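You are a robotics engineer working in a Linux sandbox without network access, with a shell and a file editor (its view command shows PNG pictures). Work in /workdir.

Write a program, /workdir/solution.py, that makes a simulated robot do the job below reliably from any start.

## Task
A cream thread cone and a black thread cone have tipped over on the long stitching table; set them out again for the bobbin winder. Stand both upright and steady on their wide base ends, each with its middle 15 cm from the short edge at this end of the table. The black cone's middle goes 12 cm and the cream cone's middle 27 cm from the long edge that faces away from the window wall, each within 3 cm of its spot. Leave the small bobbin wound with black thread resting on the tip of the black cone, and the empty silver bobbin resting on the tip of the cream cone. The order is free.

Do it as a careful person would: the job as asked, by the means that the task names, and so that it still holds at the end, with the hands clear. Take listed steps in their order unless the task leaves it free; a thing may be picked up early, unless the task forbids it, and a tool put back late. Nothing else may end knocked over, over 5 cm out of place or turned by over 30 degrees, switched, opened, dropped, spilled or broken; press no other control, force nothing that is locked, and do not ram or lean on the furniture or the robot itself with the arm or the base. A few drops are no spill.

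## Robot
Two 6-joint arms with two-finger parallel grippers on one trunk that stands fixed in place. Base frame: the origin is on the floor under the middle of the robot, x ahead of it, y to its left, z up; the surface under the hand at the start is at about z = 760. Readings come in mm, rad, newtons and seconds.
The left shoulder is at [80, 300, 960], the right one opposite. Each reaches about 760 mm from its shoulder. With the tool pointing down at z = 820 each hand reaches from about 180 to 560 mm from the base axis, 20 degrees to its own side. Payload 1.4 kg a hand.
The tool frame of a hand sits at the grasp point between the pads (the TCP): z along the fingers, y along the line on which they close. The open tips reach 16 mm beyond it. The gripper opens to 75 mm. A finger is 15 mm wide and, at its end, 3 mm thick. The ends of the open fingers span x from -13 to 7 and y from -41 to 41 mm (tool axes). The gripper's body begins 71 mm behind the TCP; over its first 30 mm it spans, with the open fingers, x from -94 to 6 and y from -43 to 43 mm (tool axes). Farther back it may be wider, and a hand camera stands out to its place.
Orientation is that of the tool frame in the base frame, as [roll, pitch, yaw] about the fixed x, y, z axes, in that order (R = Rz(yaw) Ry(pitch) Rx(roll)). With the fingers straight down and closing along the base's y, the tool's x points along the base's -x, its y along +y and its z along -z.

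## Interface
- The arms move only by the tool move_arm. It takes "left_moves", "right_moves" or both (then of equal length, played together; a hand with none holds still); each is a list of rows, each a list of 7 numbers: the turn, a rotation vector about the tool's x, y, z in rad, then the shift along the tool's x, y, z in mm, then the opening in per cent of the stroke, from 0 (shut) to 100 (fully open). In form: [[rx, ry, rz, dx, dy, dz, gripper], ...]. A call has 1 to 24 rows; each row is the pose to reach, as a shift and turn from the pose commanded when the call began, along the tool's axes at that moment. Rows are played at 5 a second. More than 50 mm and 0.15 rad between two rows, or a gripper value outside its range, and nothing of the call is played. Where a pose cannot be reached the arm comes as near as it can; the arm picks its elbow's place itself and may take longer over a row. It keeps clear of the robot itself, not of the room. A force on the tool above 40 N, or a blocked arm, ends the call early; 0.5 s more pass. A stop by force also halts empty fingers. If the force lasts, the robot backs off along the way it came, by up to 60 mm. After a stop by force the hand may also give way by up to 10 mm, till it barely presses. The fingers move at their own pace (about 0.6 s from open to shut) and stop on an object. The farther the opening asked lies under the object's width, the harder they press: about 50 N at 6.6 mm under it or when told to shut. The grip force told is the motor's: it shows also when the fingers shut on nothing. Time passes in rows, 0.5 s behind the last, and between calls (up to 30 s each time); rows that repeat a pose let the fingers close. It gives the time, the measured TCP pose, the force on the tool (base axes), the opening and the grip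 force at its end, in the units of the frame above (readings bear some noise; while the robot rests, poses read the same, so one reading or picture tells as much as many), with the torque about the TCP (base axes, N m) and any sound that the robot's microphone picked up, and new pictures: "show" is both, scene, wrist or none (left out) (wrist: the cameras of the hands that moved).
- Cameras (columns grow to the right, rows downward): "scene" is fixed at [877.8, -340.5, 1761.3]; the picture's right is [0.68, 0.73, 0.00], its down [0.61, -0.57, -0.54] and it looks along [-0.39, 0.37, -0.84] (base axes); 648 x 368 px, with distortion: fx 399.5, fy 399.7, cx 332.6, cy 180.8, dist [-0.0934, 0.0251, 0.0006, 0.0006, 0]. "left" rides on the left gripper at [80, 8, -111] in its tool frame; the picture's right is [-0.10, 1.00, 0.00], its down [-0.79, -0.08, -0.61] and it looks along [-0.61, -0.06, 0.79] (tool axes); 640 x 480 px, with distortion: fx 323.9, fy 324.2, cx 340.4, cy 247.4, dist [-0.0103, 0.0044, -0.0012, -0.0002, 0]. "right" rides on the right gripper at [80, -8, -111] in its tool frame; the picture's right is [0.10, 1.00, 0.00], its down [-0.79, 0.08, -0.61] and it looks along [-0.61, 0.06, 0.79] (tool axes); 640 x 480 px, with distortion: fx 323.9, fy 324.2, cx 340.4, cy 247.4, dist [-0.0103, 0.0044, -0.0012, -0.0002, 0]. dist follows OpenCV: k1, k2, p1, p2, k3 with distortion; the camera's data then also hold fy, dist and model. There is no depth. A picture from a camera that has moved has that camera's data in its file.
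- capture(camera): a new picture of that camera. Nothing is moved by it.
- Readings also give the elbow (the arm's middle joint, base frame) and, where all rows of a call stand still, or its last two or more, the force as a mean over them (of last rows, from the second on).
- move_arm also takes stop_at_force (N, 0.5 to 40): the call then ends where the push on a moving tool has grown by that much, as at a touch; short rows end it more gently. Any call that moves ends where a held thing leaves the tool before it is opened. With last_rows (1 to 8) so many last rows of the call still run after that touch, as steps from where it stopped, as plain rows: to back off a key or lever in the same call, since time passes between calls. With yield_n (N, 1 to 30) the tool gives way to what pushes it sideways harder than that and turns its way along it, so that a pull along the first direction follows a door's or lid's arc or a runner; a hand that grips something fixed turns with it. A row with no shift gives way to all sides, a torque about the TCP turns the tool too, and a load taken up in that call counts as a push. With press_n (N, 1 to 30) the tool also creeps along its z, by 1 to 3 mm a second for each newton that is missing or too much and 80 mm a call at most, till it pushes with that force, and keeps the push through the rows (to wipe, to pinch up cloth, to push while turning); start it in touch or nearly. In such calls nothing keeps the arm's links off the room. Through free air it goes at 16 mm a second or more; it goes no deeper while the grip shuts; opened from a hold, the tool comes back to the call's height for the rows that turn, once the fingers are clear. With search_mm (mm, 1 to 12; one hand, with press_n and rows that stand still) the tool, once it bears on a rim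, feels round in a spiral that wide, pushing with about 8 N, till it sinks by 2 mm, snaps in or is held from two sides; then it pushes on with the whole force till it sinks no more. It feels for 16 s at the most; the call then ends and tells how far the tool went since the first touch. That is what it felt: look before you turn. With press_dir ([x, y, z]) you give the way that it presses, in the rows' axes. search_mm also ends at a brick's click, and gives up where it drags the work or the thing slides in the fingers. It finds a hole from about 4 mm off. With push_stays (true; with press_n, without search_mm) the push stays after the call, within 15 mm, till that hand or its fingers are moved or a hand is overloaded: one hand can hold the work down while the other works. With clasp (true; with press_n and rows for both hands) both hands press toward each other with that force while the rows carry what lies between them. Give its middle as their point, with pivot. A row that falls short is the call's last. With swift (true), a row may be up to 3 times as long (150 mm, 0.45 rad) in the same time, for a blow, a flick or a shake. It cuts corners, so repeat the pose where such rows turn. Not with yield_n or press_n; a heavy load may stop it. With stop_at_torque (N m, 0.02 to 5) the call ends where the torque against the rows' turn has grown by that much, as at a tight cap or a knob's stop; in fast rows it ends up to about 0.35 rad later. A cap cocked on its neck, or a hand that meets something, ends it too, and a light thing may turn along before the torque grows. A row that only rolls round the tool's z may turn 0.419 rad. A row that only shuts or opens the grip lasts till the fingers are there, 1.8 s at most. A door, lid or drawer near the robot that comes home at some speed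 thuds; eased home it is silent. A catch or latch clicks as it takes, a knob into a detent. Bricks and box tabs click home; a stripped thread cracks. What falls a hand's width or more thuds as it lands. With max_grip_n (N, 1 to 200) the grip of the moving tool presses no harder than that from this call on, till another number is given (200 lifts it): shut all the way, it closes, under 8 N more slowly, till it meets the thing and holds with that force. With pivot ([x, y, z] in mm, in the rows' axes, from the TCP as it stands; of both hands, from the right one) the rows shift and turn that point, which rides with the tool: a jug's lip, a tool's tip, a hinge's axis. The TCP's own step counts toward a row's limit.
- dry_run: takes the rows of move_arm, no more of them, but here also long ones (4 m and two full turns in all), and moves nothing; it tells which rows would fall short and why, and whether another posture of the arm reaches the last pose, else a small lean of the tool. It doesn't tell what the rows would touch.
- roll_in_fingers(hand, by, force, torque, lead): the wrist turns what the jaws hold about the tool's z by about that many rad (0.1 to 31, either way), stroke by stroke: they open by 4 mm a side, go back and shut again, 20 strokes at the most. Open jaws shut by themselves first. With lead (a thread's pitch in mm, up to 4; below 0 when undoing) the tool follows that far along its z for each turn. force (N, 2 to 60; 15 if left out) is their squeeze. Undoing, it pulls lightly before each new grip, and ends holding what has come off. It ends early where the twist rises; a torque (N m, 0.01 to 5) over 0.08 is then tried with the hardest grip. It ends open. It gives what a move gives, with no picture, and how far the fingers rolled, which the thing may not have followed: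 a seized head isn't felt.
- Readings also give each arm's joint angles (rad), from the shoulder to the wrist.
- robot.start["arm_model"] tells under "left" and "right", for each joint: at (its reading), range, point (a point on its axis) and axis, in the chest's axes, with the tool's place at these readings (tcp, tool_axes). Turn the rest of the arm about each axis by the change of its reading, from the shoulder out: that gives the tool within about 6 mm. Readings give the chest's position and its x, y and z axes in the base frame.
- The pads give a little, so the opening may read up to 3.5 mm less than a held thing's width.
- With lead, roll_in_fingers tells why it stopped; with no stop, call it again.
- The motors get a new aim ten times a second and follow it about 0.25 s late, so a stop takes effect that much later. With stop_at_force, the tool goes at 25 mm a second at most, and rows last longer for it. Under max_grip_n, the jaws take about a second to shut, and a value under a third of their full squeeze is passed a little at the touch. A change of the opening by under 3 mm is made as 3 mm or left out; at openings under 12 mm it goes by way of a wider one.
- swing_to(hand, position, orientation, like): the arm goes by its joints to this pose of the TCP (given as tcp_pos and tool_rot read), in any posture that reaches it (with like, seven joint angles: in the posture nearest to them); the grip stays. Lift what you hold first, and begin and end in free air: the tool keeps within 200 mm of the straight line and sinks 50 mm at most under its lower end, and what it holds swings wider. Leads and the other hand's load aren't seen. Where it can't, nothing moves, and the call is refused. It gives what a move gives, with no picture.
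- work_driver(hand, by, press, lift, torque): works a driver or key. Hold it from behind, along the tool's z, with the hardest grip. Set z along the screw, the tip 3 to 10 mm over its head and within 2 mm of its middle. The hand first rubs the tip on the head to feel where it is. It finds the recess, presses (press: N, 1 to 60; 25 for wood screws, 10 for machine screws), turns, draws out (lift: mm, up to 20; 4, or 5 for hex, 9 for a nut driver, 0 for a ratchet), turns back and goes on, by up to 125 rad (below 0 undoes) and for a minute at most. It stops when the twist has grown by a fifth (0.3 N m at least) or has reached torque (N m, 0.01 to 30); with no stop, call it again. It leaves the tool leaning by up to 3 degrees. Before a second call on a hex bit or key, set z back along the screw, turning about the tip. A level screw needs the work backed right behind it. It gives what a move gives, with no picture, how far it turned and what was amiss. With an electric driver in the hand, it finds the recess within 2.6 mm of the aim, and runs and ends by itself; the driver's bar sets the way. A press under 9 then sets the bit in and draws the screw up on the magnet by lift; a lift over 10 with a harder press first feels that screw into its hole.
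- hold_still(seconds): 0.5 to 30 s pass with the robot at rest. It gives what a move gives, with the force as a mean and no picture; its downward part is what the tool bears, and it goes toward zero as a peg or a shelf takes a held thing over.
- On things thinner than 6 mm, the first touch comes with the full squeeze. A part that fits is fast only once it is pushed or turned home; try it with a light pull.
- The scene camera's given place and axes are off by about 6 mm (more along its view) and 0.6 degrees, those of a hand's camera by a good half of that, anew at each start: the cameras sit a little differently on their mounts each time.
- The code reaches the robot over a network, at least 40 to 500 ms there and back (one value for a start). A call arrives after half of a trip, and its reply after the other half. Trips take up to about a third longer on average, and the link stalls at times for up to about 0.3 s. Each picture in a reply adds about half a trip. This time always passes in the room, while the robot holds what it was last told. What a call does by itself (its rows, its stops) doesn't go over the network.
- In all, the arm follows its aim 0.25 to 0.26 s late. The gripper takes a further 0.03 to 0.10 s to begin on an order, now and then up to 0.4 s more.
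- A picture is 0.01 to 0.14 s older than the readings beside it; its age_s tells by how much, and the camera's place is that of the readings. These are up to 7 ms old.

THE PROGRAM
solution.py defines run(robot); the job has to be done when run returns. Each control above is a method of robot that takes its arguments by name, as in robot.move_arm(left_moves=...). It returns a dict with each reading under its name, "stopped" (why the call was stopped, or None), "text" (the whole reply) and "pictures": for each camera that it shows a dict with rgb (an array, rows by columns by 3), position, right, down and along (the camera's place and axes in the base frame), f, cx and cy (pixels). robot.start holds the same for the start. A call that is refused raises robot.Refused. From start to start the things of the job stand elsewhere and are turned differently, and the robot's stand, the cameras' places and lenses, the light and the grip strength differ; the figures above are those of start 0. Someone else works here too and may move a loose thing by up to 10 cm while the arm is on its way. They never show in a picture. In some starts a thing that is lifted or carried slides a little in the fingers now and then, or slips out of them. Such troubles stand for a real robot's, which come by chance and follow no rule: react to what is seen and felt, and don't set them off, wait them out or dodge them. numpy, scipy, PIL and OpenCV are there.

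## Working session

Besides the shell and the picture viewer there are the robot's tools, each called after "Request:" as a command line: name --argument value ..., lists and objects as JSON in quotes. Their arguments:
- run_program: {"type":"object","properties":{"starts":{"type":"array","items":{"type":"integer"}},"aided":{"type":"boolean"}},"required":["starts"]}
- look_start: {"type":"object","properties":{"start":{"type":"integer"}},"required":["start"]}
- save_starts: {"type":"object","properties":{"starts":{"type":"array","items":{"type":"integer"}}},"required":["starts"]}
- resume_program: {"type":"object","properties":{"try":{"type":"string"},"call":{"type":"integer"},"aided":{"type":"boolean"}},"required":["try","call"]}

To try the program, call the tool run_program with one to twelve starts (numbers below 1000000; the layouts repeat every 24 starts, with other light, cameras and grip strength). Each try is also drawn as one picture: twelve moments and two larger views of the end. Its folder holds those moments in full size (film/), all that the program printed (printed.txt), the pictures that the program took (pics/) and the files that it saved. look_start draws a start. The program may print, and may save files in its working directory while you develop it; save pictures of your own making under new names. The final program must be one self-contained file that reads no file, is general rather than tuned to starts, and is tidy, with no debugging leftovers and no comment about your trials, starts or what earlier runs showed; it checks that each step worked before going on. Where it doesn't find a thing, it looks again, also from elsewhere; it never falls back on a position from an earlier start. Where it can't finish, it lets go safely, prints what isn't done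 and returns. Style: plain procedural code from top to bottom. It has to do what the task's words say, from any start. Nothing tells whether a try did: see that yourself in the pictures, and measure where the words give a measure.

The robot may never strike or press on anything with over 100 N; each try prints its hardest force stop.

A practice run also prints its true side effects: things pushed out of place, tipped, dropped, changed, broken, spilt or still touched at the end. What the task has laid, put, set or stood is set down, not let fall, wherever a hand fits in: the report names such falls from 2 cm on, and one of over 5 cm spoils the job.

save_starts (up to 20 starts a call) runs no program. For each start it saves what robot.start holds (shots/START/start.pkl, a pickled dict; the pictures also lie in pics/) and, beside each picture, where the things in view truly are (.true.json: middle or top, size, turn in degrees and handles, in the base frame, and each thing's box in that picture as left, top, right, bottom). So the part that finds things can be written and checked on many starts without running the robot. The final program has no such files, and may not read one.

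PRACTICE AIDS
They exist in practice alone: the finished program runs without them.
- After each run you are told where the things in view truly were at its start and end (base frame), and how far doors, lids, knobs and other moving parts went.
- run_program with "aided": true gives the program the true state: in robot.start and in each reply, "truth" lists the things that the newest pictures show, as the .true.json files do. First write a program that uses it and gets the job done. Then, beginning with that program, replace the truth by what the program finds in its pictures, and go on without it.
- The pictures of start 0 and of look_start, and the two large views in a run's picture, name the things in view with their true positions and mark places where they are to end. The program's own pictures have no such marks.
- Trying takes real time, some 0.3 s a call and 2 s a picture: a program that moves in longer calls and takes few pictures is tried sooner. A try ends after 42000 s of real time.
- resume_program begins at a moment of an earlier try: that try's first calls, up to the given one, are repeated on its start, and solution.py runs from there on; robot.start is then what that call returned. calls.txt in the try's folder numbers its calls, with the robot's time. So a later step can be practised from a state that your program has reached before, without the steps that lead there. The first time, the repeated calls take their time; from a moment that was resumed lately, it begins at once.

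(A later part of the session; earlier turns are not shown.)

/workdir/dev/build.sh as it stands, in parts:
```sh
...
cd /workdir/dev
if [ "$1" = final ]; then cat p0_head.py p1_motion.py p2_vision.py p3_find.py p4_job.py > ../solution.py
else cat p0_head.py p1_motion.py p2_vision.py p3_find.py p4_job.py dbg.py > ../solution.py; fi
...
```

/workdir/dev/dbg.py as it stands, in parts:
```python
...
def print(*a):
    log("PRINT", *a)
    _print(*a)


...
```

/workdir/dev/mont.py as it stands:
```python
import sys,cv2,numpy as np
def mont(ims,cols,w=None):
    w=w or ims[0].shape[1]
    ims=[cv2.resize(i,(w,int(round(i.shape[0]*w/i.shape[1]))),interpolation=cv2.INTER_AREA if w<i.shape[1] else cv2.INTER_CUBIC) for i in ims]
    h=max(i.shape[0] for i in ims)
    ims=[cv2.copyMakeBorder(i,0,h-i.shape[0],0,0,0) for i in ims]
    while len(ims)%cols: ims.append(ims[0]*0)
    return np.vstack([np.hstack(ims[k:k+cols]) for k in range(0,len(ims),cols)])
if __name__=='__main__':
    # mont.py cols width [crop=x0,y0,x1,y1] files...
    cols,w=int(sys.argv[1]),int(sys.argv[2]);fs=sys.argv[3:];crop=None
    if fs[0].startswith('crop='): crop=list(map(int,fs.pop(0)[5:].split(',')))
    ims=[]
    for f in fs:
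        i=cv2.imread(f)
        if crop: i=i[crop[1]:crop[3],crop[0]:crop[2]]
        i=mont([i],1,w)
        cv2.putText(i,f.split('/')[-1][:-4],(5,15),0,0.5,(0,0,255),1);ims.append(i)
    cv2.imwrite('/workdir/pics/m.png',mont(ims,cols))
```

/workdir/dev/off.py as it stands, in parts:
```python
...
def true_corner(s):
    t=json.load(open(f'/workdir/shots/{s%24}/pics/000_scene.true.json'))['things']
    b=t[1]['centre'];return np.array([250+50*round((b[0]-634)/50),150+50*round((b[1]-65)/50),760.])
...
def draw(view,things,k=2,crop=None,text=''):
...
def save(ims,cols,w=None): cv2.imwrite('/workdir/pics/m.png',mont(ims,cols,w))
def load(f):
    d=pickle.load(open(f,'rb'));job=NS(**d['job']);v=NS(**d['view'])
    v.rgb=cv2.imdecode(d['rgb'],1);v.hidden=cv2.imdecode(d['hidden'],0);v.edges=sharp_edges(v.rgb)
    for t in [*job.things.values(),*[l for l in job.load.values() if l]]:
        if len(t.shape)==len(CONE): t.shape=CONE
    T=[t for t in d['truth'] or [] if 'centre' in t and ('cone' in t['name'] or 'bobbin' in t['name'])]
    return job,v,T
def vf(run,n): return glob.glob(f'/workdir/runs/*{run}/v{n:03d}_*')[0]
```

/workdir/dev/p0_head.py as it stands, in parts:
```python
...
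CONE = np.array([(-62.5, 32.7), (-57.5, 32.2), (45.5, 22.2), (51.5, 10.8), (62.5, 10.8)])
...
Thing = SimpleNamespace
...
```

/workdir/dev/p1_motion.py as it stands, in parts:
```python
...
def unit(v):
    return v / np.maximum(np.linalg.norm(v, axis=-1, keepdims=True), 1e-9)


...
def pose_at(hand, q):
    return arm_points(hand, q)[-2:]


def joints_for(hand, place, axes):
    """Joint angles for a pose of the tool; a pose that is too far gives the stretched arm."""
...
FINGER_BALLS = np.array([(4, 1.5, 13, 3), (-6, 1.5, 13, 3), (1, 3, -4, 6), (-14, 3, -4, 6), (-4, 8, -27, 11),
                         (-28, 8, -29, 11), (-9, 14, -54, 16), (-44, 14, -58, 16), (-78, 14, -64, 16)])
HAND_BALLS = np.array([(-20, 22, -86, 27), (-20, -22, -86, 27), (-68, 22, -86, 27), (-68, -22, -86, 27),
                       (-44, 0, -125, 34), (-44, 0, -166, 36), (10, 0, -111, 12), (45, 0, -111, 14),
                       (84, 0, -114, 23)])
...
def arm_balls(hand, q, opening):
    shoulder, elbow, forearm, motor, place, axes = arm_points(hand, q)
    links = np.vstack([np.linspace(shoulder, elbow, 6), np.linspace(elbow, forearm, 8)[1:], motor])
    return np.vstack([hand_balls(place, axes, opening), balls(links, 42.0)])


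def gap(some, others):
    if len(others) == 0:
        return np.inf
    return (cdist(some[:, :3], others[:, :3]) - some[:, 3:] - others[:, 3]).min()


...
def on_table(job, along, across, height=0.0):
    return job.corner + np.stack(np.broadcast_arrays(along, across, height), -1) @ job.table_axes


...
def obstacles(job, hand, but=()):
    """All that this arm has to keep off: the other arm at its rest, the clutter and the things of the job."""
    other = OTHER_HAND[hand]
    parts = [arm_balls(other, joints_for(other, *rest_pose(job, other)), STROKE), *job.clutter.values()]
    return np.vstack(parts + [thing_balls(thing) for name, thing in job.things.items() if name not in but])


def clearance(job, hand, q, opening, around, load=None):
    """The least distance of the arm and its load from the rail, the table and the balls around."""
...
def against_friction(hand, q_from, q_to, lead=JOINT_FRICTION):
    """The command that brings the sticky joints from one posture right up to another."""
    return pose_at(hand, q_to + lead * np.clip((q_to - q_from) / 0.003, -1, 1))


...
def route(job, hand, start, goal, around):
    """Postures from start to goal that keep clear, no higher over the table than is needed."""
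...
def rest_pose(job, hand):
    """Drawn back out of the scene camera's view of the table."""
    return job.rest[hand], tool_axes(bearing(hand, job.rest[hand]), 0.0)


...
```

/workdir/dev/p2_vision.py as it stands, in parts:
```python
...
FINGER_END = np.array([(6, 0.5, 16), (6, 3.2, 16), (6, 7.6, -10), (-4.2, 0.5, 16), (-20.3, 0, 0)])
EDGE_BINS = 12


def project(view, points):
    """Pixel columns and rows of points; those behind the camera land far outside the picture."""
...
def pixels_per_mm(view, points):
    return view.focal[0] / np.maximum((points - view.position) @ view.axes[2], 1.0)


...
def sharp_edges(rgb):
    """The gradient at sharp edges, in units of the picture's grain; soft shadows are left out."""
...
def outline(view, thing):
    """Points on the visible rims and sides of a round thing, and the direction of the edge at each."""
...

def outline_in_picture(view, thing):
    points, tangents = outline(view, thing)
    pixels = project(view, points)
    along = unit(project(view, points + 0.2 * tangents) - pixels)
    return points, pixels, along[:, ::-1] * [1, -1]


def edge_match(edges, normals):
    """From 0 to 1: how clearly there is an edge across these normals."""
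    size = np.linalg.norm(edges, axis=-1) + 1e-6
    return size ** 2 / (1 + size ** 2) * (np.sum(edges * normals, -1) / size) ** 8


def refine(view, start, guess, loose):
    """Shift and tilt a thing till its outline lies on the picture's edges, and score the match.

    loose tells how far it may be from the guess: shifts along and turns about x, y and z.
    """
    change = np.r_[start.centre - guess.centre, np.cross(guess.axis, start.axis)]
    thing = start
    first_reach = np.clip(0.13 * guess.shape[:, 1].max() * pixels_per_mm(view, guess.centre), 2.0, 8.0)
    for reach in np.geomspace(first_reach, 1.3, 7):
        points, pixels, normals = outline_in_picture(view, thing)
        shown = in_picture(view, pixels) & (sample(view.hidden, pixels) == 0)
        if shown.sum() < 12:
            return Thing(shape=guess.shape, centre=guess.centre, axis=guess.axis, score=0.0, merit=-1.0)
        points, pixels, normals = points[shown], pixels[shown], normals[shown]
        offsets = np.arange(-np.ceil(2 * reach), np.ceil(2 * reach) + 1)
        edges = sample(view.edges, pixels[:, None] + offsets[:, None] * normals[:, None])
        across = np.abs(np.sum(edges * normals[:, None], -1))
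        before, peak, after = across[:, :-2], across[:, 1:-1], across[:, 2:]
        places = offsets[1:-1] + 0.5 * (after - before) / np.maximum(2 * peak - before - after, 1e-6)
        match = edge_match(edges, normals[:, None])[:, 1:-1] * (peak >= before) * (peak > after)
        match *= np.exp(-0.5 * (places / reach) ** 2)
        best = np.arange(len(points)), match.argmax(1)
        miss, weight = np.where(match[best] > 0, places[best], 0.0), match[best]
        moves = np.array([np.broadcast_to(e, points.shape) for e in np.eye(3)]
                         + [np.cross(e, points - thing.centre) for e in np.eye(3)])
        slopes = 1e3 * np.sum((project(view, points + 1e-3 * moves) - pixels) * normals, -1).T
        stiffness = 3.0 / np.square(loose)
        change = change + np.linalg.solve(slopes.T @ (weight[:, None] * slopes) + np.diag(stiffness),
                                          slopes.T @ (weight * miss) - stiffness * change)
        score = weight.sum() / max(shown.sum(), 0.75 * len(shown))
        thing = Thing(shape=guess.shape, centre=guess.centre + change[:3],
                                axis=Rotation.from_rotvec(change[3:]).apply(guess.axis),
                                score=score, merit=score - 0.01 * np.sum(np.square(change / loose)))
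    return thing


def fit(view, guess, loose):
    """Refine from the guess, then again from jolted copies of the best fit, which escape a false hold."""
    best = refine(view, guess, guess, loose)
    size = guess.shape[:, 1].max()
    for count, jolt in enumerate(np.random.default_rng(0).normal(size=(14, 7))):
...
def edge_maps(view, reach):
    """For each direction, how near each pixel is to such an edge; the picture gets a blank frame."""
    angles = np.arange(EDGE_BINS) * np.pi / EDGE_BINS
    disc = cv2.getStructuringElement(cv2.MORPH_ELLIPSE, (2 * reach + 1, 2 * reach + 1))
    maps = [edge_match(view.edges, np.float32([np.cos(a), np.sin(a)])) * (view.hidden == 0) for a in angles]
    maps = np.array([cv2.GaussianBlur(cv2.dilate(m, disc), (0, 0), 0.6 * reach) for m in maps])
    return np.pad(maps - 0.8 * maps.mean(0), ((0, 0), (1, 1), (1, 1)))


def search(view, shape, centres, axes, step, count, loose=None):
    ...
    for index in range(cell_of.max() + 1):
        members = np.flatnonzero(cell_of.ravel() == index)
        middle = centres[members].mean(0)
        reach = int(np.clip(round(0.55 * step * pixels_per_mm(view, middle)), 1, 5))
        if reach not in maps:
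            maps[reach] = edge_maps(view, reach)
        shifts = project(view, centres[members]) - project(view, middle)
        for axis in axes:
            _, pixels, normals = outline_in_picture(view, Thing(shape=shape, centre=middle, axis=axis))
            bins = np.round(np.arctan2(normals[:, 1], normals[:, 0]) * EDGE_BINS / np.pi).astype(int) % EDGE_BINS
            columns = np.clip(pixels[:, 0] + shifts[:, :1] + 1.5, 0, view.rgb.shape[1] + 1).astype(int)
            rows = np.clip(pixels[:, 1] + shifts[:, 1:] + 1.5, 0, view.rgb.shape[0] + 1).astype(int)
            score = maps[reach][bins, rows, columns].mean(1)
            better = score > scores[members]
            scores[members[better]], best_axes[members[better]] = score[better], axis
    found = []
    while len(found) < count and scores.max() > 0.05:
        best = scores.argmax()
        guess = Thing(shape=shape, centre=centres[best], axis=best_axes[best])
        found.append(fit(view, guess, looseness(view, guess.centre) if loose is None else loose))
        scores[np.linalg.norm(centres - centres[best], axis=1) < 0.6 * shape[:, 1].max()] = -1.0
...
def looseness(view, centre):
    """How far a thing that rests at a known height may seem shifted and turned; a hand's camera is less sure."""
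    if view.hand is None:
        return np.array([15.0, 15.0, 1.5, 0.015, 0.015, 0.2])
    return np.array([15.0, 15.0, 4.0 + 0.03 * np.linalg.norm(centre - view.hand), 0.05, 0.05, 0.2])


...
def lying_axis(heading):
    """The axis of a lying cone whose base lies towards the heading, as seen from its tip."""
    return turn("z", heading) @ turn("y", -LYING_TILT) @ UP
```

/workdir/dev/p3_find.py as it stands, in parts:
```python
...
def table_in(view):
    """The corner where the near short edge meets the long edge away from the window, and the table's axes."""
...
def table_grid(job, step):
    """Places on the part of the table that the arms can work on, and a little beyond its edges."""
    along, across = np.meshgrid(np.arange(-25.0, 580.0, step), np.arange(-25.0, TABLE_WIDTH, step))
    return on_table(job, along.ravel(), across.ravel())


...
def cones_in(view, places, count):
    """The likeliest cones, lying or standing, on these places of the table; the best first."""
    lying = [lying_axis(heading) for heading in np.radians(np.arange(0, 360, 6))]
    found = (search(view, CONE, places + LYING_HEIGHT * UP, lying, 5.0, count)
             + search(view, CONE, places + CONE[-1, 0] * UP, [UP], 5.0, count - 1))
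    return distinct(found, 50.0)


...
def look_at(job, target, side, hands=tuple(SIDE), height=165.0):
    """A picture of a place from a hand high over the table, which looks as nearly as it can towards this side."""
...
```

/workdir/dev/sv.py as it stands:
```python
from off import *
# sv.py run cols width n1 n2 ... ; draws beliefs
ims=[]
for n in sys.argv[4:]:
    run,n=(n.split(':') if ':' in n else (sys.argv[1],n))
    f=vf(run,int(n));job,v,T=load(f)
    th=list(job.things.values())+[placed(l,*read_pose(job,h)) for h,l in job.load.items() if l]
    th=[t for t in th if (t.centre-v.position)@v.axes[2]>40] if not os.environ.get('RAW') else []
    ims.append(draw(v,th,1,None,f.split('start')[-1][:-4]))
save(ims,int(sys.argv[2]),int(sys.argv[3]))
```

```bash
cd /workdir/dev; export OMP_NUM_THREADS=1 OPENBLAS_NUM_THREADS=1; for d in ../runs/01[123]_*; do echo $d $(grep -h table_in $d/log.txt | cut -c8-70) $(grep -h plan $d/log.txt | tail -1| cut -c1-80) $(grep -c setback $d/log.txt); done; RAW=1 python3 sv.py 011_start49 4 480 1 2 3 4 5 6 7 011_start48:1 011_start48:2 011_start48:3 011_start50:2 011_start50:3
```

```text
../runs/011_start48 table_in -> (array([258.3, 135.2, 760. ]), np.float64(-0.149723 [29|118] plan 240.0 110.0 165 -0.5 True {'left': 0, 'right': 4} 0
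../runs/011_start49 table_in -> (array([270., 208., 760.]), np.float64(-0.272888702 [40|160] plan 240.0 110.0 165 -0.5 True {'left': 0, 'right': 2} 0
../runs/011_start50 table_in -> (array([246.8, 153.2, 760. ]), np.float64(-0.672825 [28|114] plan 400.0 110.0 165 -0.5 True {'left': 0, 'right': 2} 0
../runs/011_start52 table_in -> (array([246.8, 151.8, 760. ]), np.float64(0.1590769 [35|141] plan 400.0 290.0 165 -0.5 True {'left': 0, 'right': 4} 0
../runs/012_start53 table_in -> (array([252.1, 142.6, 760. ]), np.float64(-0.374128 [32|129] plan 400.0 110.0 165 -0.5 True {'left': 0, 'right': 2} 0
../runs/012_start54 table_in -> (array([266.8, 97.3, 760. ]), np.float64(-0.148120 [40|160] plan 400.0 290.0 165 -0.5 True {'left': 0, 'right': 1} 0
../runs/012_start55 table_in -> (array([263.8, 143.5, 760. ]), np.float64(0.4738831 [34|151] plan 240.0 110.0 165 -0.5 True {'left': 0, 'right': 2} 0
../runs/012_start56 table_in -> (array([243. , 196.7, 760. ]), np.float64(0.1330228 [32|135] plan 240.0 110.0 165 -0.5 True {'left': 0, 'right': 1} 1
../runs/012_start57 table_in -> (array([250.2, 155.2, 760. ]), np.float64(-0.127346 [31|131] plan 400.0 290.0 165 -0.5 True {'left': 0, 'right': 4} 0
../runs/012_start58 table_in -> (array([301.7, 201.8, 760. ]), np.float64(-0.289781 [32|136] plan 240.0 110.0 165 -0.5 True {'left': 0, 'right': 3} 0
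../runs/012_start59 table_in -> (array([247.1, 104.3, 760. ]), np.float64(-0.688593 [30|129] plan 400.0 290.0 165 -0.5 True {'left': 0, 'right': 2} 0
../runs/012_start60 table_in -> (array([256.5, 149.6, 760. ]), np.float64(-0.183854 [36|158] plan 400.0 290.0 165 -0.5 True {'left': 0, 'right': 1} 0
../runs/012_start61 table_in -> (array([236.8, 160.5, 760. ]), np.float64(0.4268527 [30|129] plan 400.0 290.0 165 -0.5 True {'left': 0, 'right': 2} 0
../runs/012_start62 table_in -> (array([275.5, 192.9, 760. ]), np.float64(-0.017211 [32|136] plan 400.0 290.0 165 -0.5 True {'left': 0, 'right': 2} 0
../runs/013_start63 table_in -> (array([243.6, 170.3, 760. ]), np.float64(-0.536343 [41|165] plan 400.0 290.0 165 -0.5 True {'left': 0, 'right': 2} 0
../runs/013_start64 table_in -> (array([157. , 83.4, 760. ]), np.float64(0.0060889 [32|138] plan 400.0 110.0 165 -0.5 True {'left': 0, 'right': 3} 0
../runs/013_start65 table_in -> (array([234. , 141.8, 760. ]), np.float64(-0.774376 [26|111] plan 240.0 110.0 165 -0.5 True {'left': 1, 'right': 2} 0
../runs/013_start66 table_in -> (array([254.4, 145.3, 760. ]), np.float64(0.0465133 [33|126] plan 400.0 290.0 165 -0.5 True {'left': 0, 'right': 3} 0
../runs/013_start67 table_in -> (array([236.4, 98.6, 760. ]), np.float64(0.1733844 [30|131] plan 240.0 110.0 165 -0.5 True {'left': 0, 'right': 2} 0
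../runs/013_start68 table_in -> (array([233.3, 152. , 760. ]), np.float64(0.4280857 [32|133] plan 400.0 290.0 165 -0.5 True {'left': 0, 'right': 2} 0
../runs/013_start69 table_in -> (array([254.7, 201.5, 760. ]), np.float64(-0.758105 [36|156] plan 240.0 110.0 165 -0.5 True {'left': 0, 'right': 1} 0
../runs/013_start70 table_in -> (array([266.5, 102.6, 760. ]), np.float64(-0.290390 [36|135] plan 400.0 290.0 165 -0.5 True {'left': 0, 'right': 3} 0
../runs/013_start71 table_in -> (array([191.2, 194.3, 760. ]), np.float64(-0.038071 [33|140] plan 400.0 290.0 165 -0.5 True {'left': 0, 'right': 2} 0
../runs/013_start75 table_in -> (array([252.5, 145.5, 760. ]), np.float64(-0.182200 [29|129] plan 400.0 110.0 165 -0.5 True {'left': 0, 'right': 1} 1
```

View /workdir/pics/m.png

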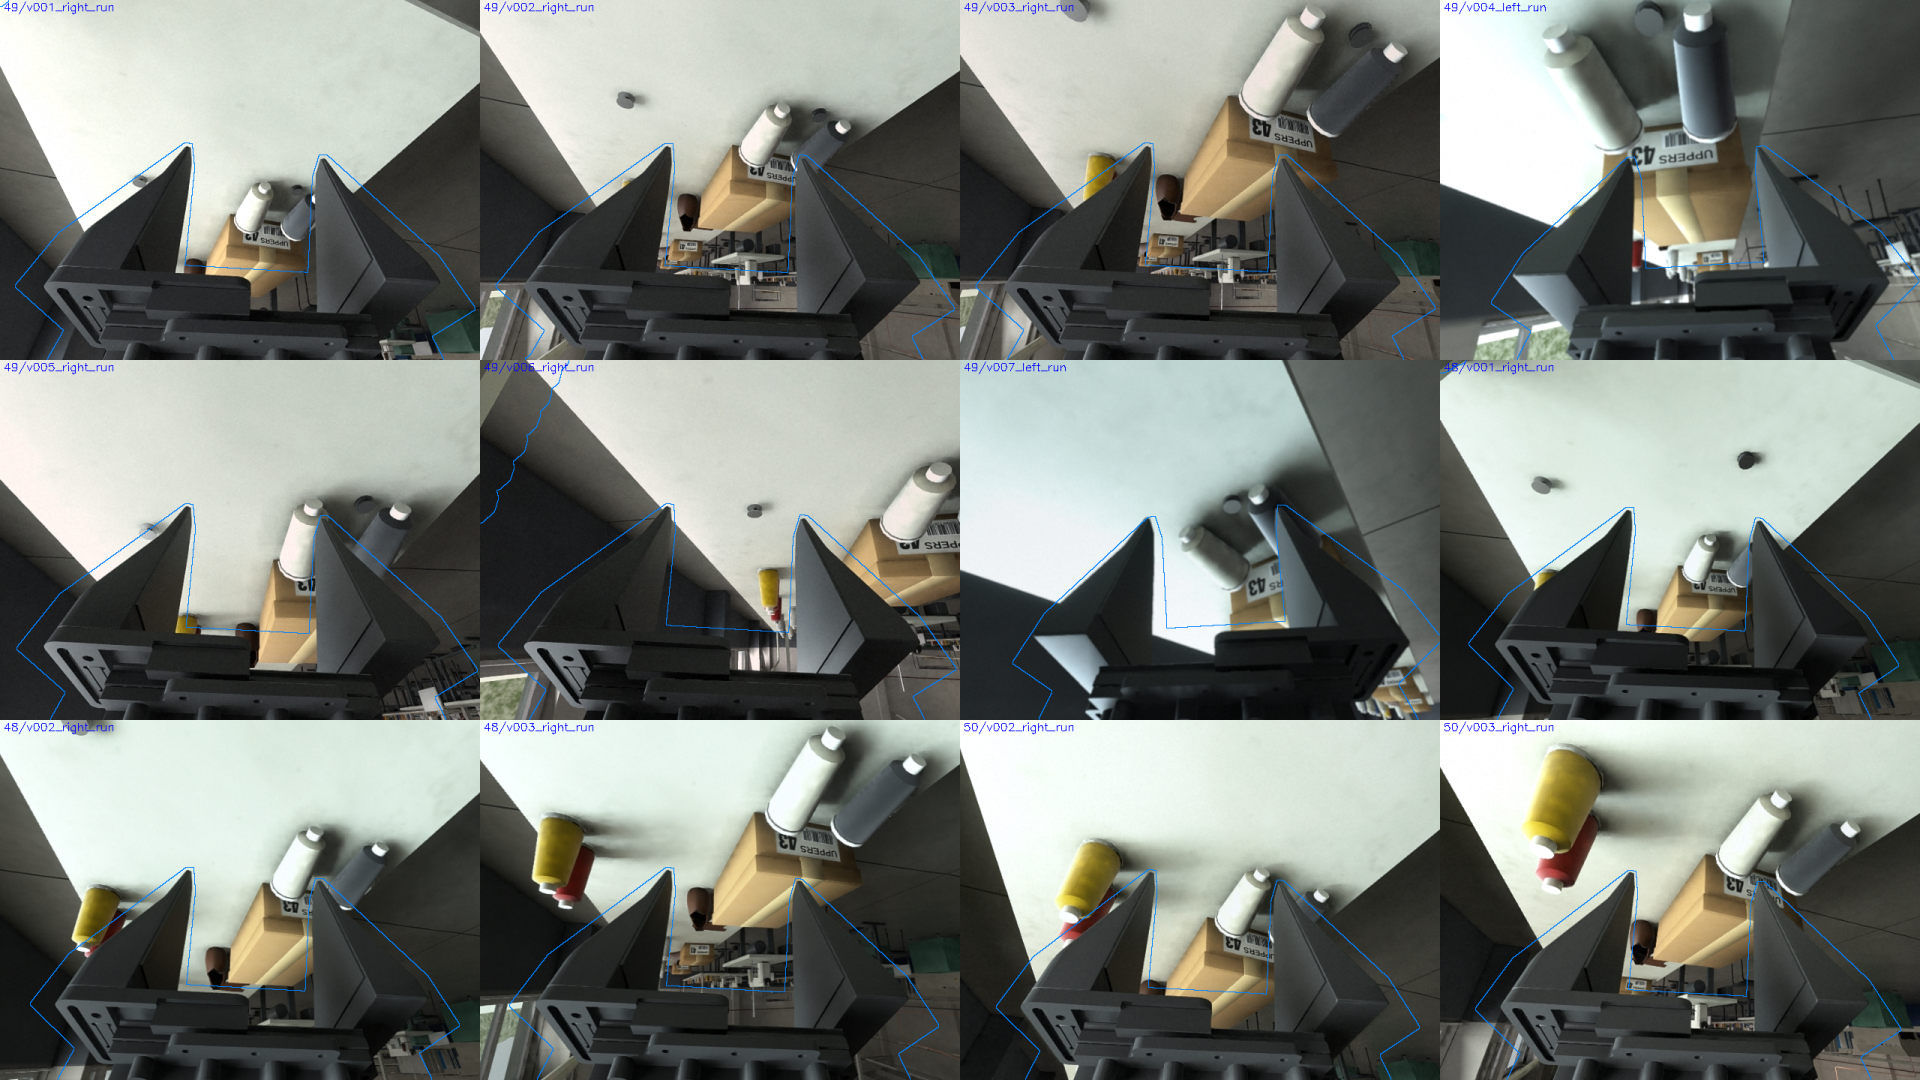

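```bash
cd /workdir/dev; export OMP_NUM_THREADS=1 OPENBLAS_NUM_THREADS=1; grep -h -B2 setback ../runs/01[123]_*/log.txt | cut -c1-250; cat > t21.py <<'E'
from off import *
ims=[]
for r in ['013_start64','012_start62','011_start49','013_start63']:
    job,v,T=load(vf(r,0));im=draw(v,[],2,None,r)
    c,ax=table_in(v)
    for corner,axes,col in ((c,ax,(0,0,255)),(true_corner(int(r[-2:])),np.diag([1.,-1,1]),(0,255,0))):
        for p in [corner+t*axes[0] for t in range(0,600,20)]+[corner+t*axes[1] for t in range(0,601,20)]+[corner+600*axes[1]+t*axes[0] for t in range(0,600,20)]:
            cv2.circle(im,tuple(np.round((project(v,p)+.5)*2-.5).astype(int).tolist()),2,col,-1)
    ims.append(im)
save(ims,2,960)
E
python3 t21.py
```

```text
[21|95] plan 240.0 450.0 165 0.1 True {'left': 0, 'right': 1}
[25|110]       mv right 9 at [ 253.1 -249.8  928.4] defl [ 0.1 -0.2  0.1] F [-0.9, -0.4, 0.5] op 75.0 0.0 
[25|110] setback the right arm stopped: out of reach
--
[20|89] plan 80.0 110.0 165 0.1 True {'left': 0, 'right': 1}
[25|108]       mv right 17 at [ 252.4 -285.1  929. ] defl [ 0.  -0.1  0.2] F [-0.1, 0.6, -0.2] op 75.1 0.0 
[25|108] setback the right arm stopped: out of reach
```

View /workdir/pics/m.png

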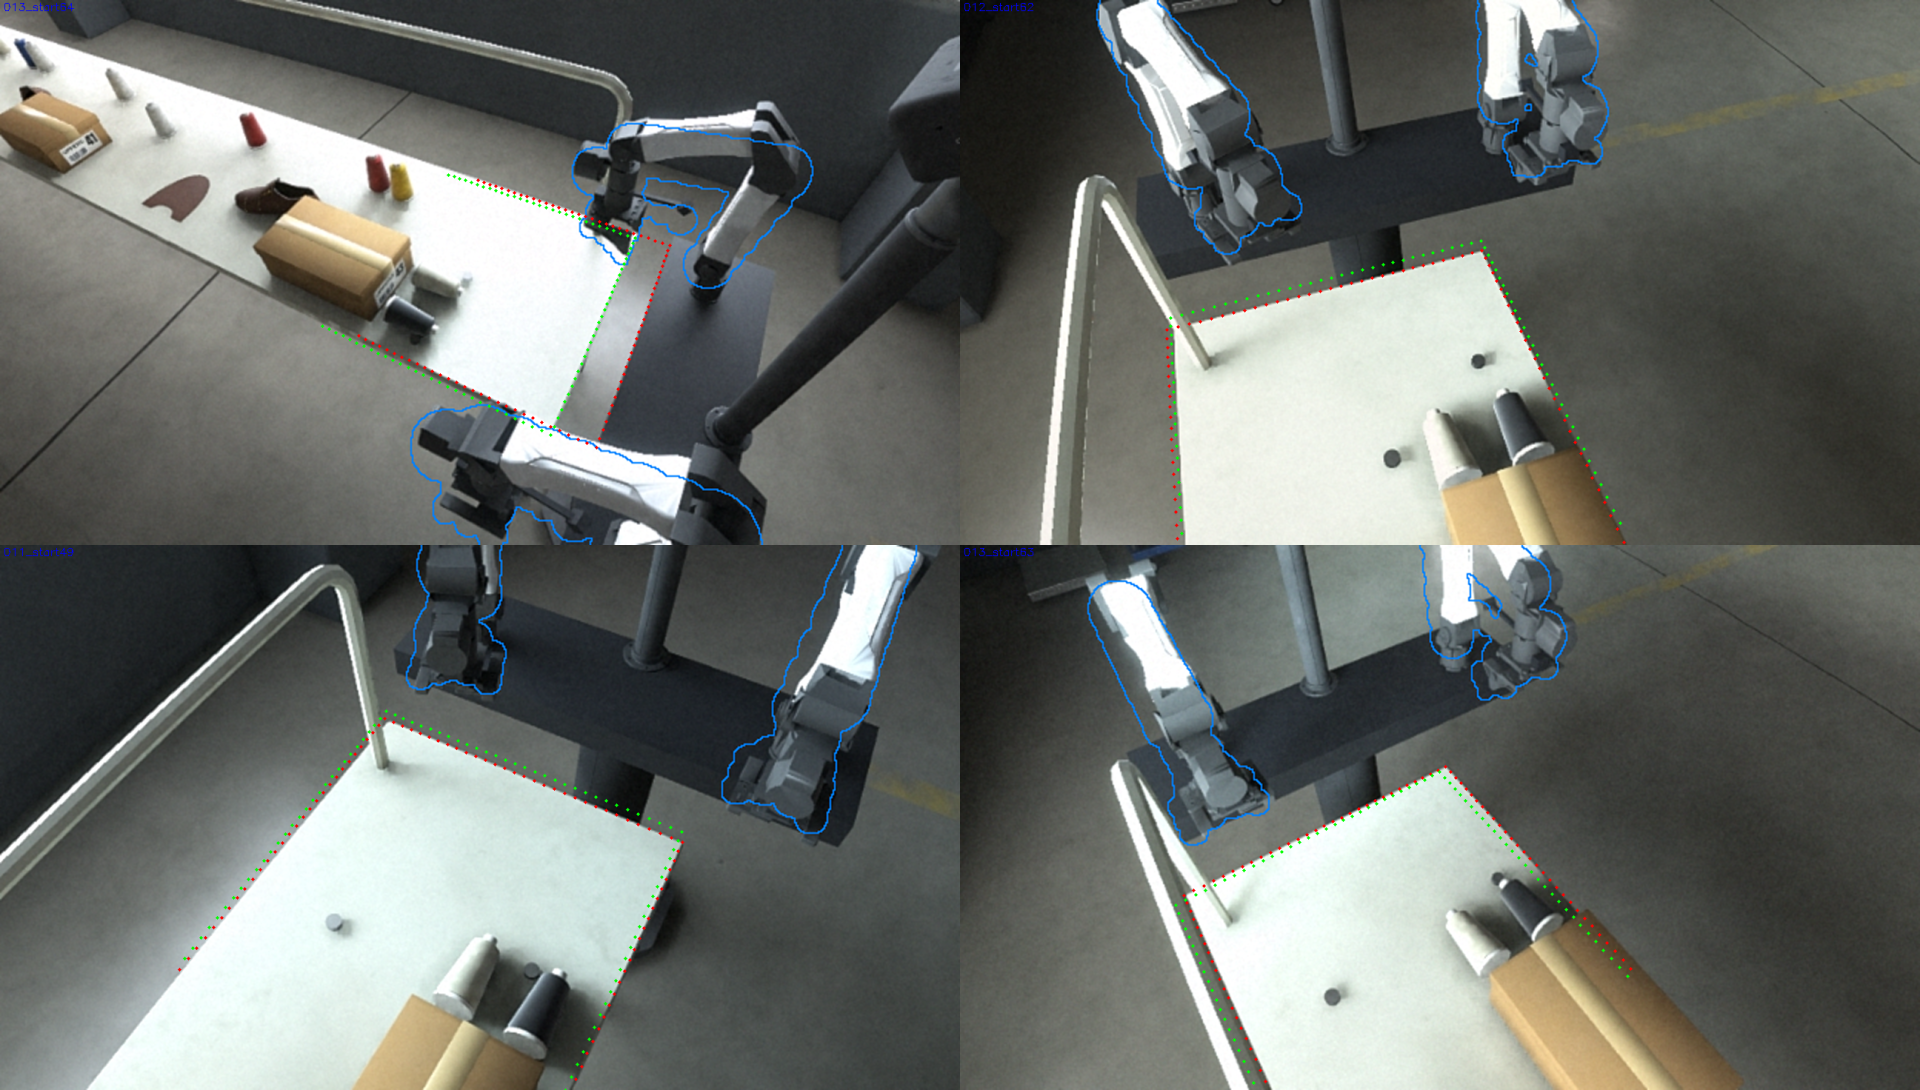

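```bash
cd /workdir/dev; export OMP_NUM_THREADS=1 OPENBLAS_NUM_THREADS=1; tail -4 ../runs/012_start56/calls.txt | cut -c1-400; sed -n 10,16p ../runs/012_start56/calls.txt | cut -c1-600; cat > t22.py <<'E'
from off import *
np.set_printoptions(precision=2)
r=pickle.load(open('/workdir/shots/0/start.pkl','rb'))
print([j['range'] for j in r['arm_model']['right']['joints']] if 'joints' in r['arm_model']['right'] else r['arm_model']['right'])
for run,n in (('012_start56',5),('013_start75',5)):
    job,v,T=load(vf(run,n))
    hand='right'
    start=joints_for(hand,*job.aim[hand]);goal=joints_for(hand,*rest_pose(job,hand))
    print(run,start,goal)
    path=route(job,hand,start,goal,obstacles(job,hand))
    for q in path: print(q,pose_at(hand,q)[0],round(clearance(job,hand,q,75,obstacles(job,hand))))
    print(against_friction(hand,path[-4],goal)[0])
E
python3 t22.py
```

```text
15 25.0 s swing_to
16 28.2 s move_arm
17 31.8 s move_arm
18 32.1 s capture
10 17.8 s move_arm
11 18.1 s capture
12 20.9 s move_arm
13 21.2 s capture
14 24.0 s move_arm
15 25.0 s swing_to
16 28.2 s move_arm
{'at': [0.00367, 0.46688, 0.0, 1.62874, 1.05819, 1.57778, -0.00681], 'range': [[-2.58309, 3.01942], [-1.53589, 2.05949], [0.0, 0.0], [0.03491, 3.05433], [-1.53589, 1.53589], [0.03491, 3.10669], [-2.05949, 2.05949]], 'point': [[60.0, -300.0, -40.9], [80.0, -299.9, 0.0], [80.0, -299.9, 0.0], [198.8, -299.5, 235.7], [440.9, -298.6, 164.9], [479.5, -298.5, 90.4], [439.6, -298.9, 55.6]], 'axis': [[0.0, 0.0, 1.0], [-0.0036, 1.0, 0.0], [0.0, 0.0, 0.0], [-0.0036, 1.0, 0.0], [-0.0036, 1.0, 0.0], [-0.9999, -0.0036, 0.0124], [-0.0123, -0.0071, -0.9999]], 'slides': [False, False, False, False, False, False, False], 'tcp': [394.0, -300.3, -74.8], 'tool_axes': [[-0.9999, -0.0105, 0.0124], [-0.0106, 0.9999, -0.0069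], [-0.0123, -0.0071, -0.9999]]}
012_start56 [0.28 0.01 2.07 0.6  0.27 0.48] [ 0.39 -0.07  2.05  1.16 -0.   -0.  ]
[0.28 0.01 2.07 0.6  0.27 0.48] [ 391.43 -231.01  926.17] 45
[ 0.3  -0.03  2.07  0.69  0.22  0.4 ] [ 368.47 -226.82  929.91] 46
[ 0.32 -0.05  2.07  0.79  0.18  0.32] [ 345.04 -223.76  933.16] 49
[ 0.33 -0.07  2.06  0.88  0.13  0.24] [ 321.31 -221.77  935.86] 52
[ 0.35 -0.09  2.06  0.97  0.09  0.16] [ 297.44 -220.8   937.97] 57
[ 0.37 -0.09  2.06  1.07  0.04  0.08] [ 273.61 -220.78  939.38] 64
[ 0.39 -0.07  2.05  1.16 -0.   -0.  ] [ 250.  -221.6  940. ] 72
[ 0.39 -0.07  2.05  1.16 -0.   -0.  ] [ 250.  -221.6  940. ] 72
[ 250.36 -219.53  940.01]
013_start75 [0.98 0.47 1.43 1.09 0.21 0.96] [-0.   -0.13  2.11  1.17  0.    0.  ]
[0.98 0.47 1.43 1.09 0.21 0.96] [283.8   34.32 926.81] 128
[0.91 0.44 1.47 1.1  0.19 0.9 ] [295.77   7.86 928.27] 153
[0.85 0.4  1.52 1.1  0.18 0.84] [305.36 -18.8  929.82] 158
[0.78 0.37 1.56 1.11 0.17 0.77] [312.59 -45.48 931.24] 158
[0.72 0.33 1.61 1.11 0.15 0.71] [317.52 -71.95 932.54] 158
[0.65 0.29 1.66 1.12 0.14 0.64] [320.2  -98.02 933.72] 158
[0.59 0.26 1.7  1.12 0.13 0.58] [ 320.73 -123.5   934.78] 158
[0.52 0.22 1.75 1.13 0.11 0.51] [ 319.2  -148.2   935.71] 153
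[0.45 0.18 1.79 1.13 0.1  0.45] [ 315.74 -171.96  936.53] 139
[0.39 0.14 1.84 1.14 0.08 0.39] [ 310.46 -194.63  937.25] 125
[0.32 0.1  1.88 1.14 0.07 0.32] [ 303.53 -216.05  937.86] 107
[0.26 0.06 1.93 1.15 0.06 0.26] [ 295.09 -236.11  938.38] 87
[0.19 0.02 1.97 1.15 0.04 0.19] [ 285.33 -254.71  938.84] 68
[ 0.13 -0.03  2.02  1.16  0.03  0.13] [ 274.42 -271.74  939.24] 49
[ 0.06 -0.08  2.06  1.16  0.01  0.06] [ 262.58 -287.15  939.64] 34
[-0.   -0.13  2.11  1.17  0.    0.  ] [ 250.  -300.9  940. ] 22
[-0.   -0.13  2.11  1.17  0.    0.  ] [ 250.  -300.9  940. ] 22
[ 246.49 -300.69  940.23]
```

```bash
cd /workdir/dev; export OMP_NUM_THREADS=1 OPENBLAS_NUM_THREADS=1; cut -c1-200 ../runs/012_start56/log.txt | tail -12; cut -c1-200 ../runs/013_start75/log.txt | tail -12; sed -i "s/('012_start56',5),('013_start75',5)/('012_start56',6),/" t22.py; python3 t22.py | tail -n +2
```

```text
[18|78]       mv right 7 at [437.8 -91.2 923.9] defl [ 1.3  2.3 -3.1] F [6.3, 2.0, 0.6] op 75.0 0.3 
[18|80]   LOOK 4 right run TRUE thread [633.0, 0.0, 787.0] 96; thread [634.0, 115.0, 787.0] 96; empty  [406.0, -239.0, 766.0] 0; bobbin [319.0, -9.0, 765.0] 0; thread [670.0, -240.0, 822.0] 0; thread 
[18|80] plan 240.0 290.0 165 0.1 True {'left': 0, 'right': 1}
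[21|93]       mv right 9 at [ 391.5 -228.2  925.3] defl [ 0.1  2.8 -0.9] F [2.8, 2.1, 0.6] op 75.0 0.1 
[21|95]   LOOK 5 right run TRUE thread [633.0, 0.0, 787.0] 96; thread [634.0, 115.0, 787.0] 96; empty  [406.0, -239.0, 766.0] 0; bobbin [319.0, -9.0, 765.0] 0; thread [670.0, -240.0, 822.0] 0; thread 
[21|95] plan 240.0 450.0 165 0.1 True {'left': 0, 'right': 1}
[25|110]       mv right 9 at [ 253.1 -249.8  928.4] defl [ 0.1 -0.2  0.1] F [-0.9, -0.4, 0.5] op 75.0 0.0 
[25|110] setback the right arm stopped: out of reach
[28|121]       mv right 7 at [ 249.9 -221.1  939.4] defl [-0.5 -1.6 -0.6] F [-3.1, -2.7, -3.0] op 75.0 0.2 
[32|132]       mv left 14 at [445.7 107.5 925. ] defl [-0.9  1.9  2. ] F [-4.7, 2.2, -1.3] op 75.0 0.1 
[32|135]   LOOK 6 left run TRUE thread [633.0, 0.0, 787.0] 96; thread [634.0, 115.0, 787.0] 96; empty  [406.0, -239.0, 766.0] 0; bobbin [319.0, -9.0, 765.0] 0; thread [670.0, -240.0, 822.0] 0
[32|135] plan 240.0 110.0 165 -0.5 True {'left': 0, 'right': 1}
[14|62] plan 420 280 220 0.2 True {'left': 0, 'right': 1}
[17|75]       mv right 12 at [485.2  34.9 921.1] defl [-0.1  0.8  4.1] F [-1.0, -2.3, 0.0] op 75.1 0.0 
[17|77]   LOOK 4 right run TRUE thread [633.0, -50.0, 787.0] 96; thread [634.0, 65.0, 787.0] 96; empty  [519.0, -267.0, 766.0] 0; bobbin [280.0, 125.0, 765.0] 0; thread [744.0, -290.0, 822.0] 0
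[17|77] plan 400.0 110.0 165 0.1 True {'left': 0, 'right': 1}
[20|88]       mv right 11 at [284.4  33.8 924. ] defl [ 0.6 -0.5 -2.8] F [-0.6, -3.1, -0.8] op 75.1 0.0 
[20|89]   LOOK 5 right run TRUE thread [633.0, -50.0, 787.0] 96; thread [634.0, 65.0, 787.0] 96; empty  [519.0, -267.0, 766.0] 0; bobbin [280.0, 125.0, 765.0] 0
[20|89] plan 80.0 110.0 165 0.1 True {'left': 0, 'right': 1}
[25|108]       mv right 17 at [ 252.4 -285.1  929. ] defl [ 0.  -0.1  0.2] F [-0.1, 0.6, -0.2] op 75.1 0.0 
[25|108] setback the right arm stopped: out of reach
[29|126]       mv left 19 at [569.7  80.6 928. ] defl [-1.1  2.7  5.5] F [-11.4, 3.9, -1.4] op 75.1 0.2 
[29|129]   LOOK 6 left run TRUE thread [633.0, -50.0, 787.0] 96; thread [634.0, 65.0, 787.0] 96; empty  [519.0, -267.0, 766.0] 0; bobbin [280.0, 125.0, 765.0] 0; thread [744.0, -290.0, 822.0] 0
[29|129] plan 400.0 110.0 165 -0.5 True {'left': 0, 'right': 1}
012_start56 [ 0.4  -0.06  2.05  1.16 -0.01 -0.01] [ 0.39 -0.07  2.05  1.16 -0.   -0.  ]
[ 0.4  -0.06  2.05  1.16 -0.01 -0.01] [ 250.36 -219.53  940.01] 74
[ 0.39 -0.07  2.05  1.16 -0.   -0.  ] [ 250.  -221.6  940. ] 72
[ 0.39 -0.07  2.05  1.16 -0.   -0.  ] [ 250.  -221.6  940. ] 72Traceback (most recent call last):
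  File "/workdir/dev/t22.py", line 12, in <module>
    print(against_friction(hand,path[-4],goal)[0])
                                ~~~~^^^^
IndexError: list index out of range
```

```bash
cd /workdir/dev; export OMP_NUM_THREADS=1 OPENBLAS_NUM_THREADS=1; cat > t22.py <<'E'
from off import *
np.set_printoptions(precision=2)
def selfgap(hand,q):
    b=arm_balls(hand,q,75.);n=2*len(FINGER_BALLS)+len(HAND_BALLS)
    return gap(b[:n],b[n:n+6]),gap(b[:n],b[n:n+1]),gap(b[:n],b[n+6:n+11])
for run,n in (('012_start56',5),('013_start75',5)):
  for across in (290.,450.):
    job,v,T=load(vf(run,n))
    got={}
    def travel(job,hand,place,axes): got.update(hand=hand,place=place,axes=axes)
    def look(*a): return 1
    def make_way(*a): pass
    look_at(job,on_table(job,80.,across),0.1)
    hand=got['hand'];start=joints_for(hand,*job.aim[hand]);goal=joints_for(hand,got['place'],got['axes'])
    print(run,across,hand,got['place'])
    for q in route(job,hand,start,goal,obstacles(job,hand))[-6:]: print(q,pose_at(hand,q)[0],np.round(selfgap(hand,q)))
# nearest poses that did work
R=[]
for f in glob.glob('/workdir/runs/01[0-3]*/v*_right_*.pkl'):
    d=pickle.load(open(f,'rb'));q=joints_for('right',*d['job']['aim']['right']);R.append((selfgap('right',q),q,d['job']['aim']['right'][0]))
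for r in sorted(R,key=lambda r:r[0][0])[:6]: print(np.round(r[0]),r[1],r[2])
for r in sorted(R,key=lambda r:-r[1][2])[:4]: print(np.round(r[0]),r[1],r[2])
E
python3 t22.py
```

```text
Traceback (most recent call last):
  File "/workdir/dev/t22.py", line 13, in <module>
    look_at(job,on_table(job,80.,across),0.1)
    ~~~~~~~^^^^^^^^^^^^^^^^^^^^^^^^^^^^^^^^^^
  File "p3_find", line 212, in look_at
  File "p1_motion", line 295, in travel
  File "p1_motion", line 214, in follow
AttributeError: 'types.SimpleNamespace' object has no attribute 'robot'
```

```bash
cd /workdir/dev; export OMP_NUM_THREADS=1 OPENBLAS_NUM_THREADS=1; sed -i 's/^    look_at(job,on/    import off;off.travel,off.look,off.make_way=travel,look,make_way\n    look_at(job,on/' t22.py; python3 t22.py
```

```text
012_start56 290.0 right [279.48 -93.08 925.  ]
[0.52 0.03 2.01 0.76 0.22 0.61] [ 344.52 -152.2   926.34] [145. 149.  50.]
[0.58 0.04 1.99 0.8  0.21 0.64] [ 329.69 -135.39  926.19] [144. 150.  49.]
[0.64 0.05 1.98 0.84 0.2  0.67] [ 313.83 -119.9   925.93] [145. 152.  47.]
[0.7  0.06 1.96 0.88 0.19 0.71] [ 297.05 -105.77  925.53] [145. 154.  46.]
[0.76 0.08 1.95 0.92 0.18 0.74] [279.48 -93.08 925.  ] [146. 157.  44.]
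[0.76 0.08 1.95 0.92 0.18 0.74] [279.48 -93.08 925.  ] [146. 157.  44.]
012_start56 450.0 right [ 228.8  -253.08  925.  ]
[ 0.31 -0.25  2.27  0.7   0.23  0.41] [ 316.   -238.73  926.87] [74. 74. 53.]
[ 0.33 -0.35  2.34  0.73  0.22  0.39] [ 292.09 -242.18  926.75] [50. 50. 51.]
[ 0.34 -0.46  2.41  0.76  0.2   0.36] [ 269.28 -245.86  926.42] [27. 27. 50.]
[ 0.35 -0.58  2.47  0.8   0.19  0.34] [ 248.   -249.59  925.85] [ 5.  5. 49.]
[ 0.36 -0.72  2.54  0.83  0.18  0.32] [ 228.8  -253.08  925.  ] [-15. -15.  48.]
[ 0.36 -0.72  2.54  0.83  0.18  0.32] [ 228.8  -253.08  925.  ] [-15. -15.  48.]
013_start75 290.0 right [ 287.38 -144.77  925.  ]
[0.79 0.25 1.74 0.99 0.18 0.77] [298.77 -58.08 926.4 ] [172. 198.  41.]
[0.74 0.18 1.82 0.97 0.17 0.73] [298.17 -80.71 926.16] [159. 179.  42.]
[0.69 0.12 1.9  0.94 0.16 0.68] [ 295.98 -102.81  925.84] [146. 159.  43.]
[0.65 0.05 1.98 0.92 0.15 0.63] [ 292.33 -124.21  925.46] [129. 139.  44.]
[ 0.6  -0.03  2.06  0.89  0.15  0.58] [ 287.38 -144.77  925.  ] [112. 118.  45.]
[ 0.6  -0.03  2.06  0.89  0.15  0.58] [ 287.38 -144.77  925.  ] [112. 118.  45.]
013_start75 450.0 right [ 235.82 -304.76  925.  ]
[ 0.23 -0.26  2.25  0.88  0.04  0.23] [ 275.21 -245.4   926.6 ] [46. 46. 46.]
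[ 0.17 -0.36  2.33  0.87  0.03  0.17] [ 264.84 -262.7   926.67] [26. 26. 47.]
[ 0.1  -0.48  2.4   0.85  0.01  0.1 ] [ 254.46 -278.25  926.51] [ 6.  6. 47.]
[ 0.03 -0.6   2.48  0.83 -0.    0.03] [ 244.61 -292.19  925.99] [-13. -13.  48.]
[-0.04 -0.74  2.55  0.81 -0.02 -0.03] [ 235.82 -304.76  925.  ] [-31. -31.  49.]
[-0.04 -0.74  2.55  0.81 -0.02 -0.03] [ 235.82 -304.76  925.  ] [-31. -31.  49.]
[22. 49. 32.] [ 0.43 -0.5   2.19  1.2   0.05  0.16] [ 207.25 -233.45  979.06]
[71. 96. 38.] [ 0.35 -0.19  1.97  1.08  0.03  0.09] [ 293.38 -215.14  984.33]
[ 76. 101.  38.] [ 0.36 -0.14  1.94  1.07  0.03  0.1 ] [ 299.96 -210.94  979.98]
[77. 79. 46.] [ 0.33 -0.16  2.17  0.88 -0.12 -0.44] [ 291.48 -218.25  925.19]
[ 83. 108.  38.] [ 0.52 -0.12  1.93  1.08  0.07  0.25] [ 286.2  -173.    979.93]
[ 87. 115.  38.] [ 0.31 -0.07  1.88  1.07  0.02  0.05] [ 322.48 -216.9   979.76]
[22. 49. 32.] [ 0.43 -0.5   2.19  1.2   0.05  0.16] [ 207.25 -233.45  979.06]
[77. 79. 46.] [ 0.33 -0.16  2.17  0.88 -0.12 -0.44] [ 291.48 -218.25  925.19]
[127. 127.  57.] [ 0.12 -0.05  2.13  0.56  0.2   0.34] [ 388.43 -277.79  926.02]
[135. 135.  56.] [ 0.19 -0.02  2.11  0.58  0.23  0.4 ] [ 389.5  -256.49  923.53]
```

```bash
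cd /workdir/dev; export OMP_NUM_THREADS=1 OPENBLAS_NUM_THREADS=1; mkdir -p old1; cp p*.py dbg.py old1/
python3 - <<'E'
import re
s=open('p2_vision.py').read()
s=s.replace('''def outline_in_picture(view, thing):
    points, tangents = outline(view, thing)
    pixels = project(view, points)
    along = unit(project(view, points + 0.2 * tangents) - pixels)
    return points, pixels, along[:, ::-1] * [1, -1]
''','''def outline_in_picture(view, thing):
    """The points of an outline, their pixels, the normals there and the share of the outline's length at each."""
    points, tangents = outline(view, thing)
    pixels = project(view, points)
    along = project(view, points + 0.2 * tangents) - pixels
    lengths = np.linalg.norm(along, axis=1) / pixels_per_mm(view, points)
    return points, pixels, unit(along)[:, ::-1] * [1, -1], lengths / (lengths.sum() + 1e-9)
''')
s=s.replace('''        points, pixels, normals = outline_in_picture(view, thing)
        shown''','''        points, pixels, normals, shares = outline_in_picture(view, thing)
        shown''')
s=s.replace('''        points, pixels, normals = points[shown], pixels[shown], normals[shown]
''','''        points, pixels, normals, shares = points[shown], pixels[shown], normals[shown], shares[shown]
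''')
s=s.replace('''        score = weight.sum() / max(shown.sum(), 0.75 * len(shown))
        thing = Thing(shape=guess.shape, centre=guess.centre + change[:3],
                                axis=Rotation.from_rotvec(change[3:]).apply(guess.axis),
                                score=score, merit=score - 0.01 * np.sum(np.square(change / loose)))
    return thing
''','''        thing = Thing(shape=guess.shape, centre=guess.centre + change[:3],
                      axis=Rotation.from_rotvec(change[3:]).apply(guess.axis))
    facing = np.square(normals @ EDGE_NORMALS.T) * shares[:, None]
    thing.mean = (weight @ shares) / max(shares.sum(), 0.75)
    thing.worst = np.min(weight @ facing / (facing.sum(0) + 1e-6)) * min(shares.sum() / 0.75, 1.0)
    thing.shown = shares.sum()
    thing.score = (thing.mean + thing.worst) / 2
    thing.merit = thing.score - 0.01 * np.sum(np.square(change / loose))
    return thing
''')
s=s.replace("score=0.0, merit=-1.0)","score=0.0, merit=-1.0, mean=0, worst=0, shown=0)")
s=s.replace('''EDGE_BINS = 12
''','''EDGE_NORMALS = np.float32([(np.cos(angle), np.sin(angle)) for angle in np.arange(12) * np.pi / 12])
''')
s=s.replace('''    angles = np.arange(EDGE_BINS) * np.pi / EDGE_BINS
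''','')
s=s.replace("edge_match(view.edges, np.float32([np.cos(a), np.sin(a)])) * (view.hidden == 0) for a in angles]","edge_match(view.edges, normal) * (view.hidden == 0) for normal in EDGE_NORMALS]")
s=s.replace('''            _, pixels, normals = outline_in_picture(view, Thing(shape=shape, centre=middle, axis=axis))
            bins = np.round(np.arctan2(normals[:, 1], normals[:, 0]) * EDGE_BINS / np.pi).astype(int) % EDGE_BINS
''','''            _, pixels, normals, shares = outline_in_picture(view, Thing(shape=shape, centre=middle, axis=axis))
            bins = np.abs(normals @ EDGE_NORMALS.T).argmax(1)
''')
s=s.replace("score = maps[reach][bins, rows, columns].mean(1)","score = maps[reach][bins, rows, columns] @ shares")
open('p2_vision.py','w').write(s)
E
cat > t23.py <<'E'
from off import *
import cProfile,pstats
job,v,T=load(vf('011_start49',2))
pl=table_grid(job,5.0)
t=time.time();sharp_edges(v.rgb);print('edges',time.time()-t)
t=time.time();edge_maps(v,2);print('maps',time.time()-t)
g=Thing(shape=CONE,centre=np.array([633,0,787.]),axis=lying_axis(0))
t=time.time();[outline_in_picture(v,g) for _ in range(100)];print('outline',(time.time()-t)/100,len(outline(v,g)[0]))
t=time.time();refine(v,g,g,looseness(v,g.centre));print('refine',time.time()-t)
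cProfile.run('r=cones_in(v,pl,4)','/tmp/pr');pstats.Stats('/tmp/pr').sort_stats('cumtime').print_stats(8)
print(T[0])
E
python3 t23.py | cut -c1-200
```

```text
edges 0.11154699325561523
maps 0.340043306350708
outline 0.00047364473342895505 169
refine 0.010640621185302734
Mon Dec 28 20:29:31 2026    /tmp/pr

         7548396 function calls (7547092 primitive calls) in 12.165 seconds

   Ordered by: cumulative time
   List reduced from 213 to 8 due to restriction <8>

   ncalls  tottime  percall  cumtime  percall filename:lineno(function)
        1    0.000    0.000   12.165   12.165 {built-in method builtins.exec}
        1    0.000    0.000   12.165   12.165 <string>:1(<module>)
        1    0.002    0.002   12.165   12.165 p3_find:105(cones_in)
        2    1.080    0.540   12.162    6.081 p2_vision:241(search)
     8626    0.126    0.000    6.942    0.001 p2_vision:163(outline_in_picture)
     8626    2.166    0.000    5.760    0.001 p2_vision:127(outline)
        9    0.026    0.003    3.313    0.368 p2_vision:233(edge_maps)
      759    2.205    0.003    3.180    0.004 p2_vision:172(edge_match)


{'name': 'thread cone', 'centre': [633.0, 0.0, 787.0], 'size': [66.0, 66.0, 125.0], 'yaw': -90.0, 'tilt': 96, 'foot_top_z': [739.0, 835.0]}
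```

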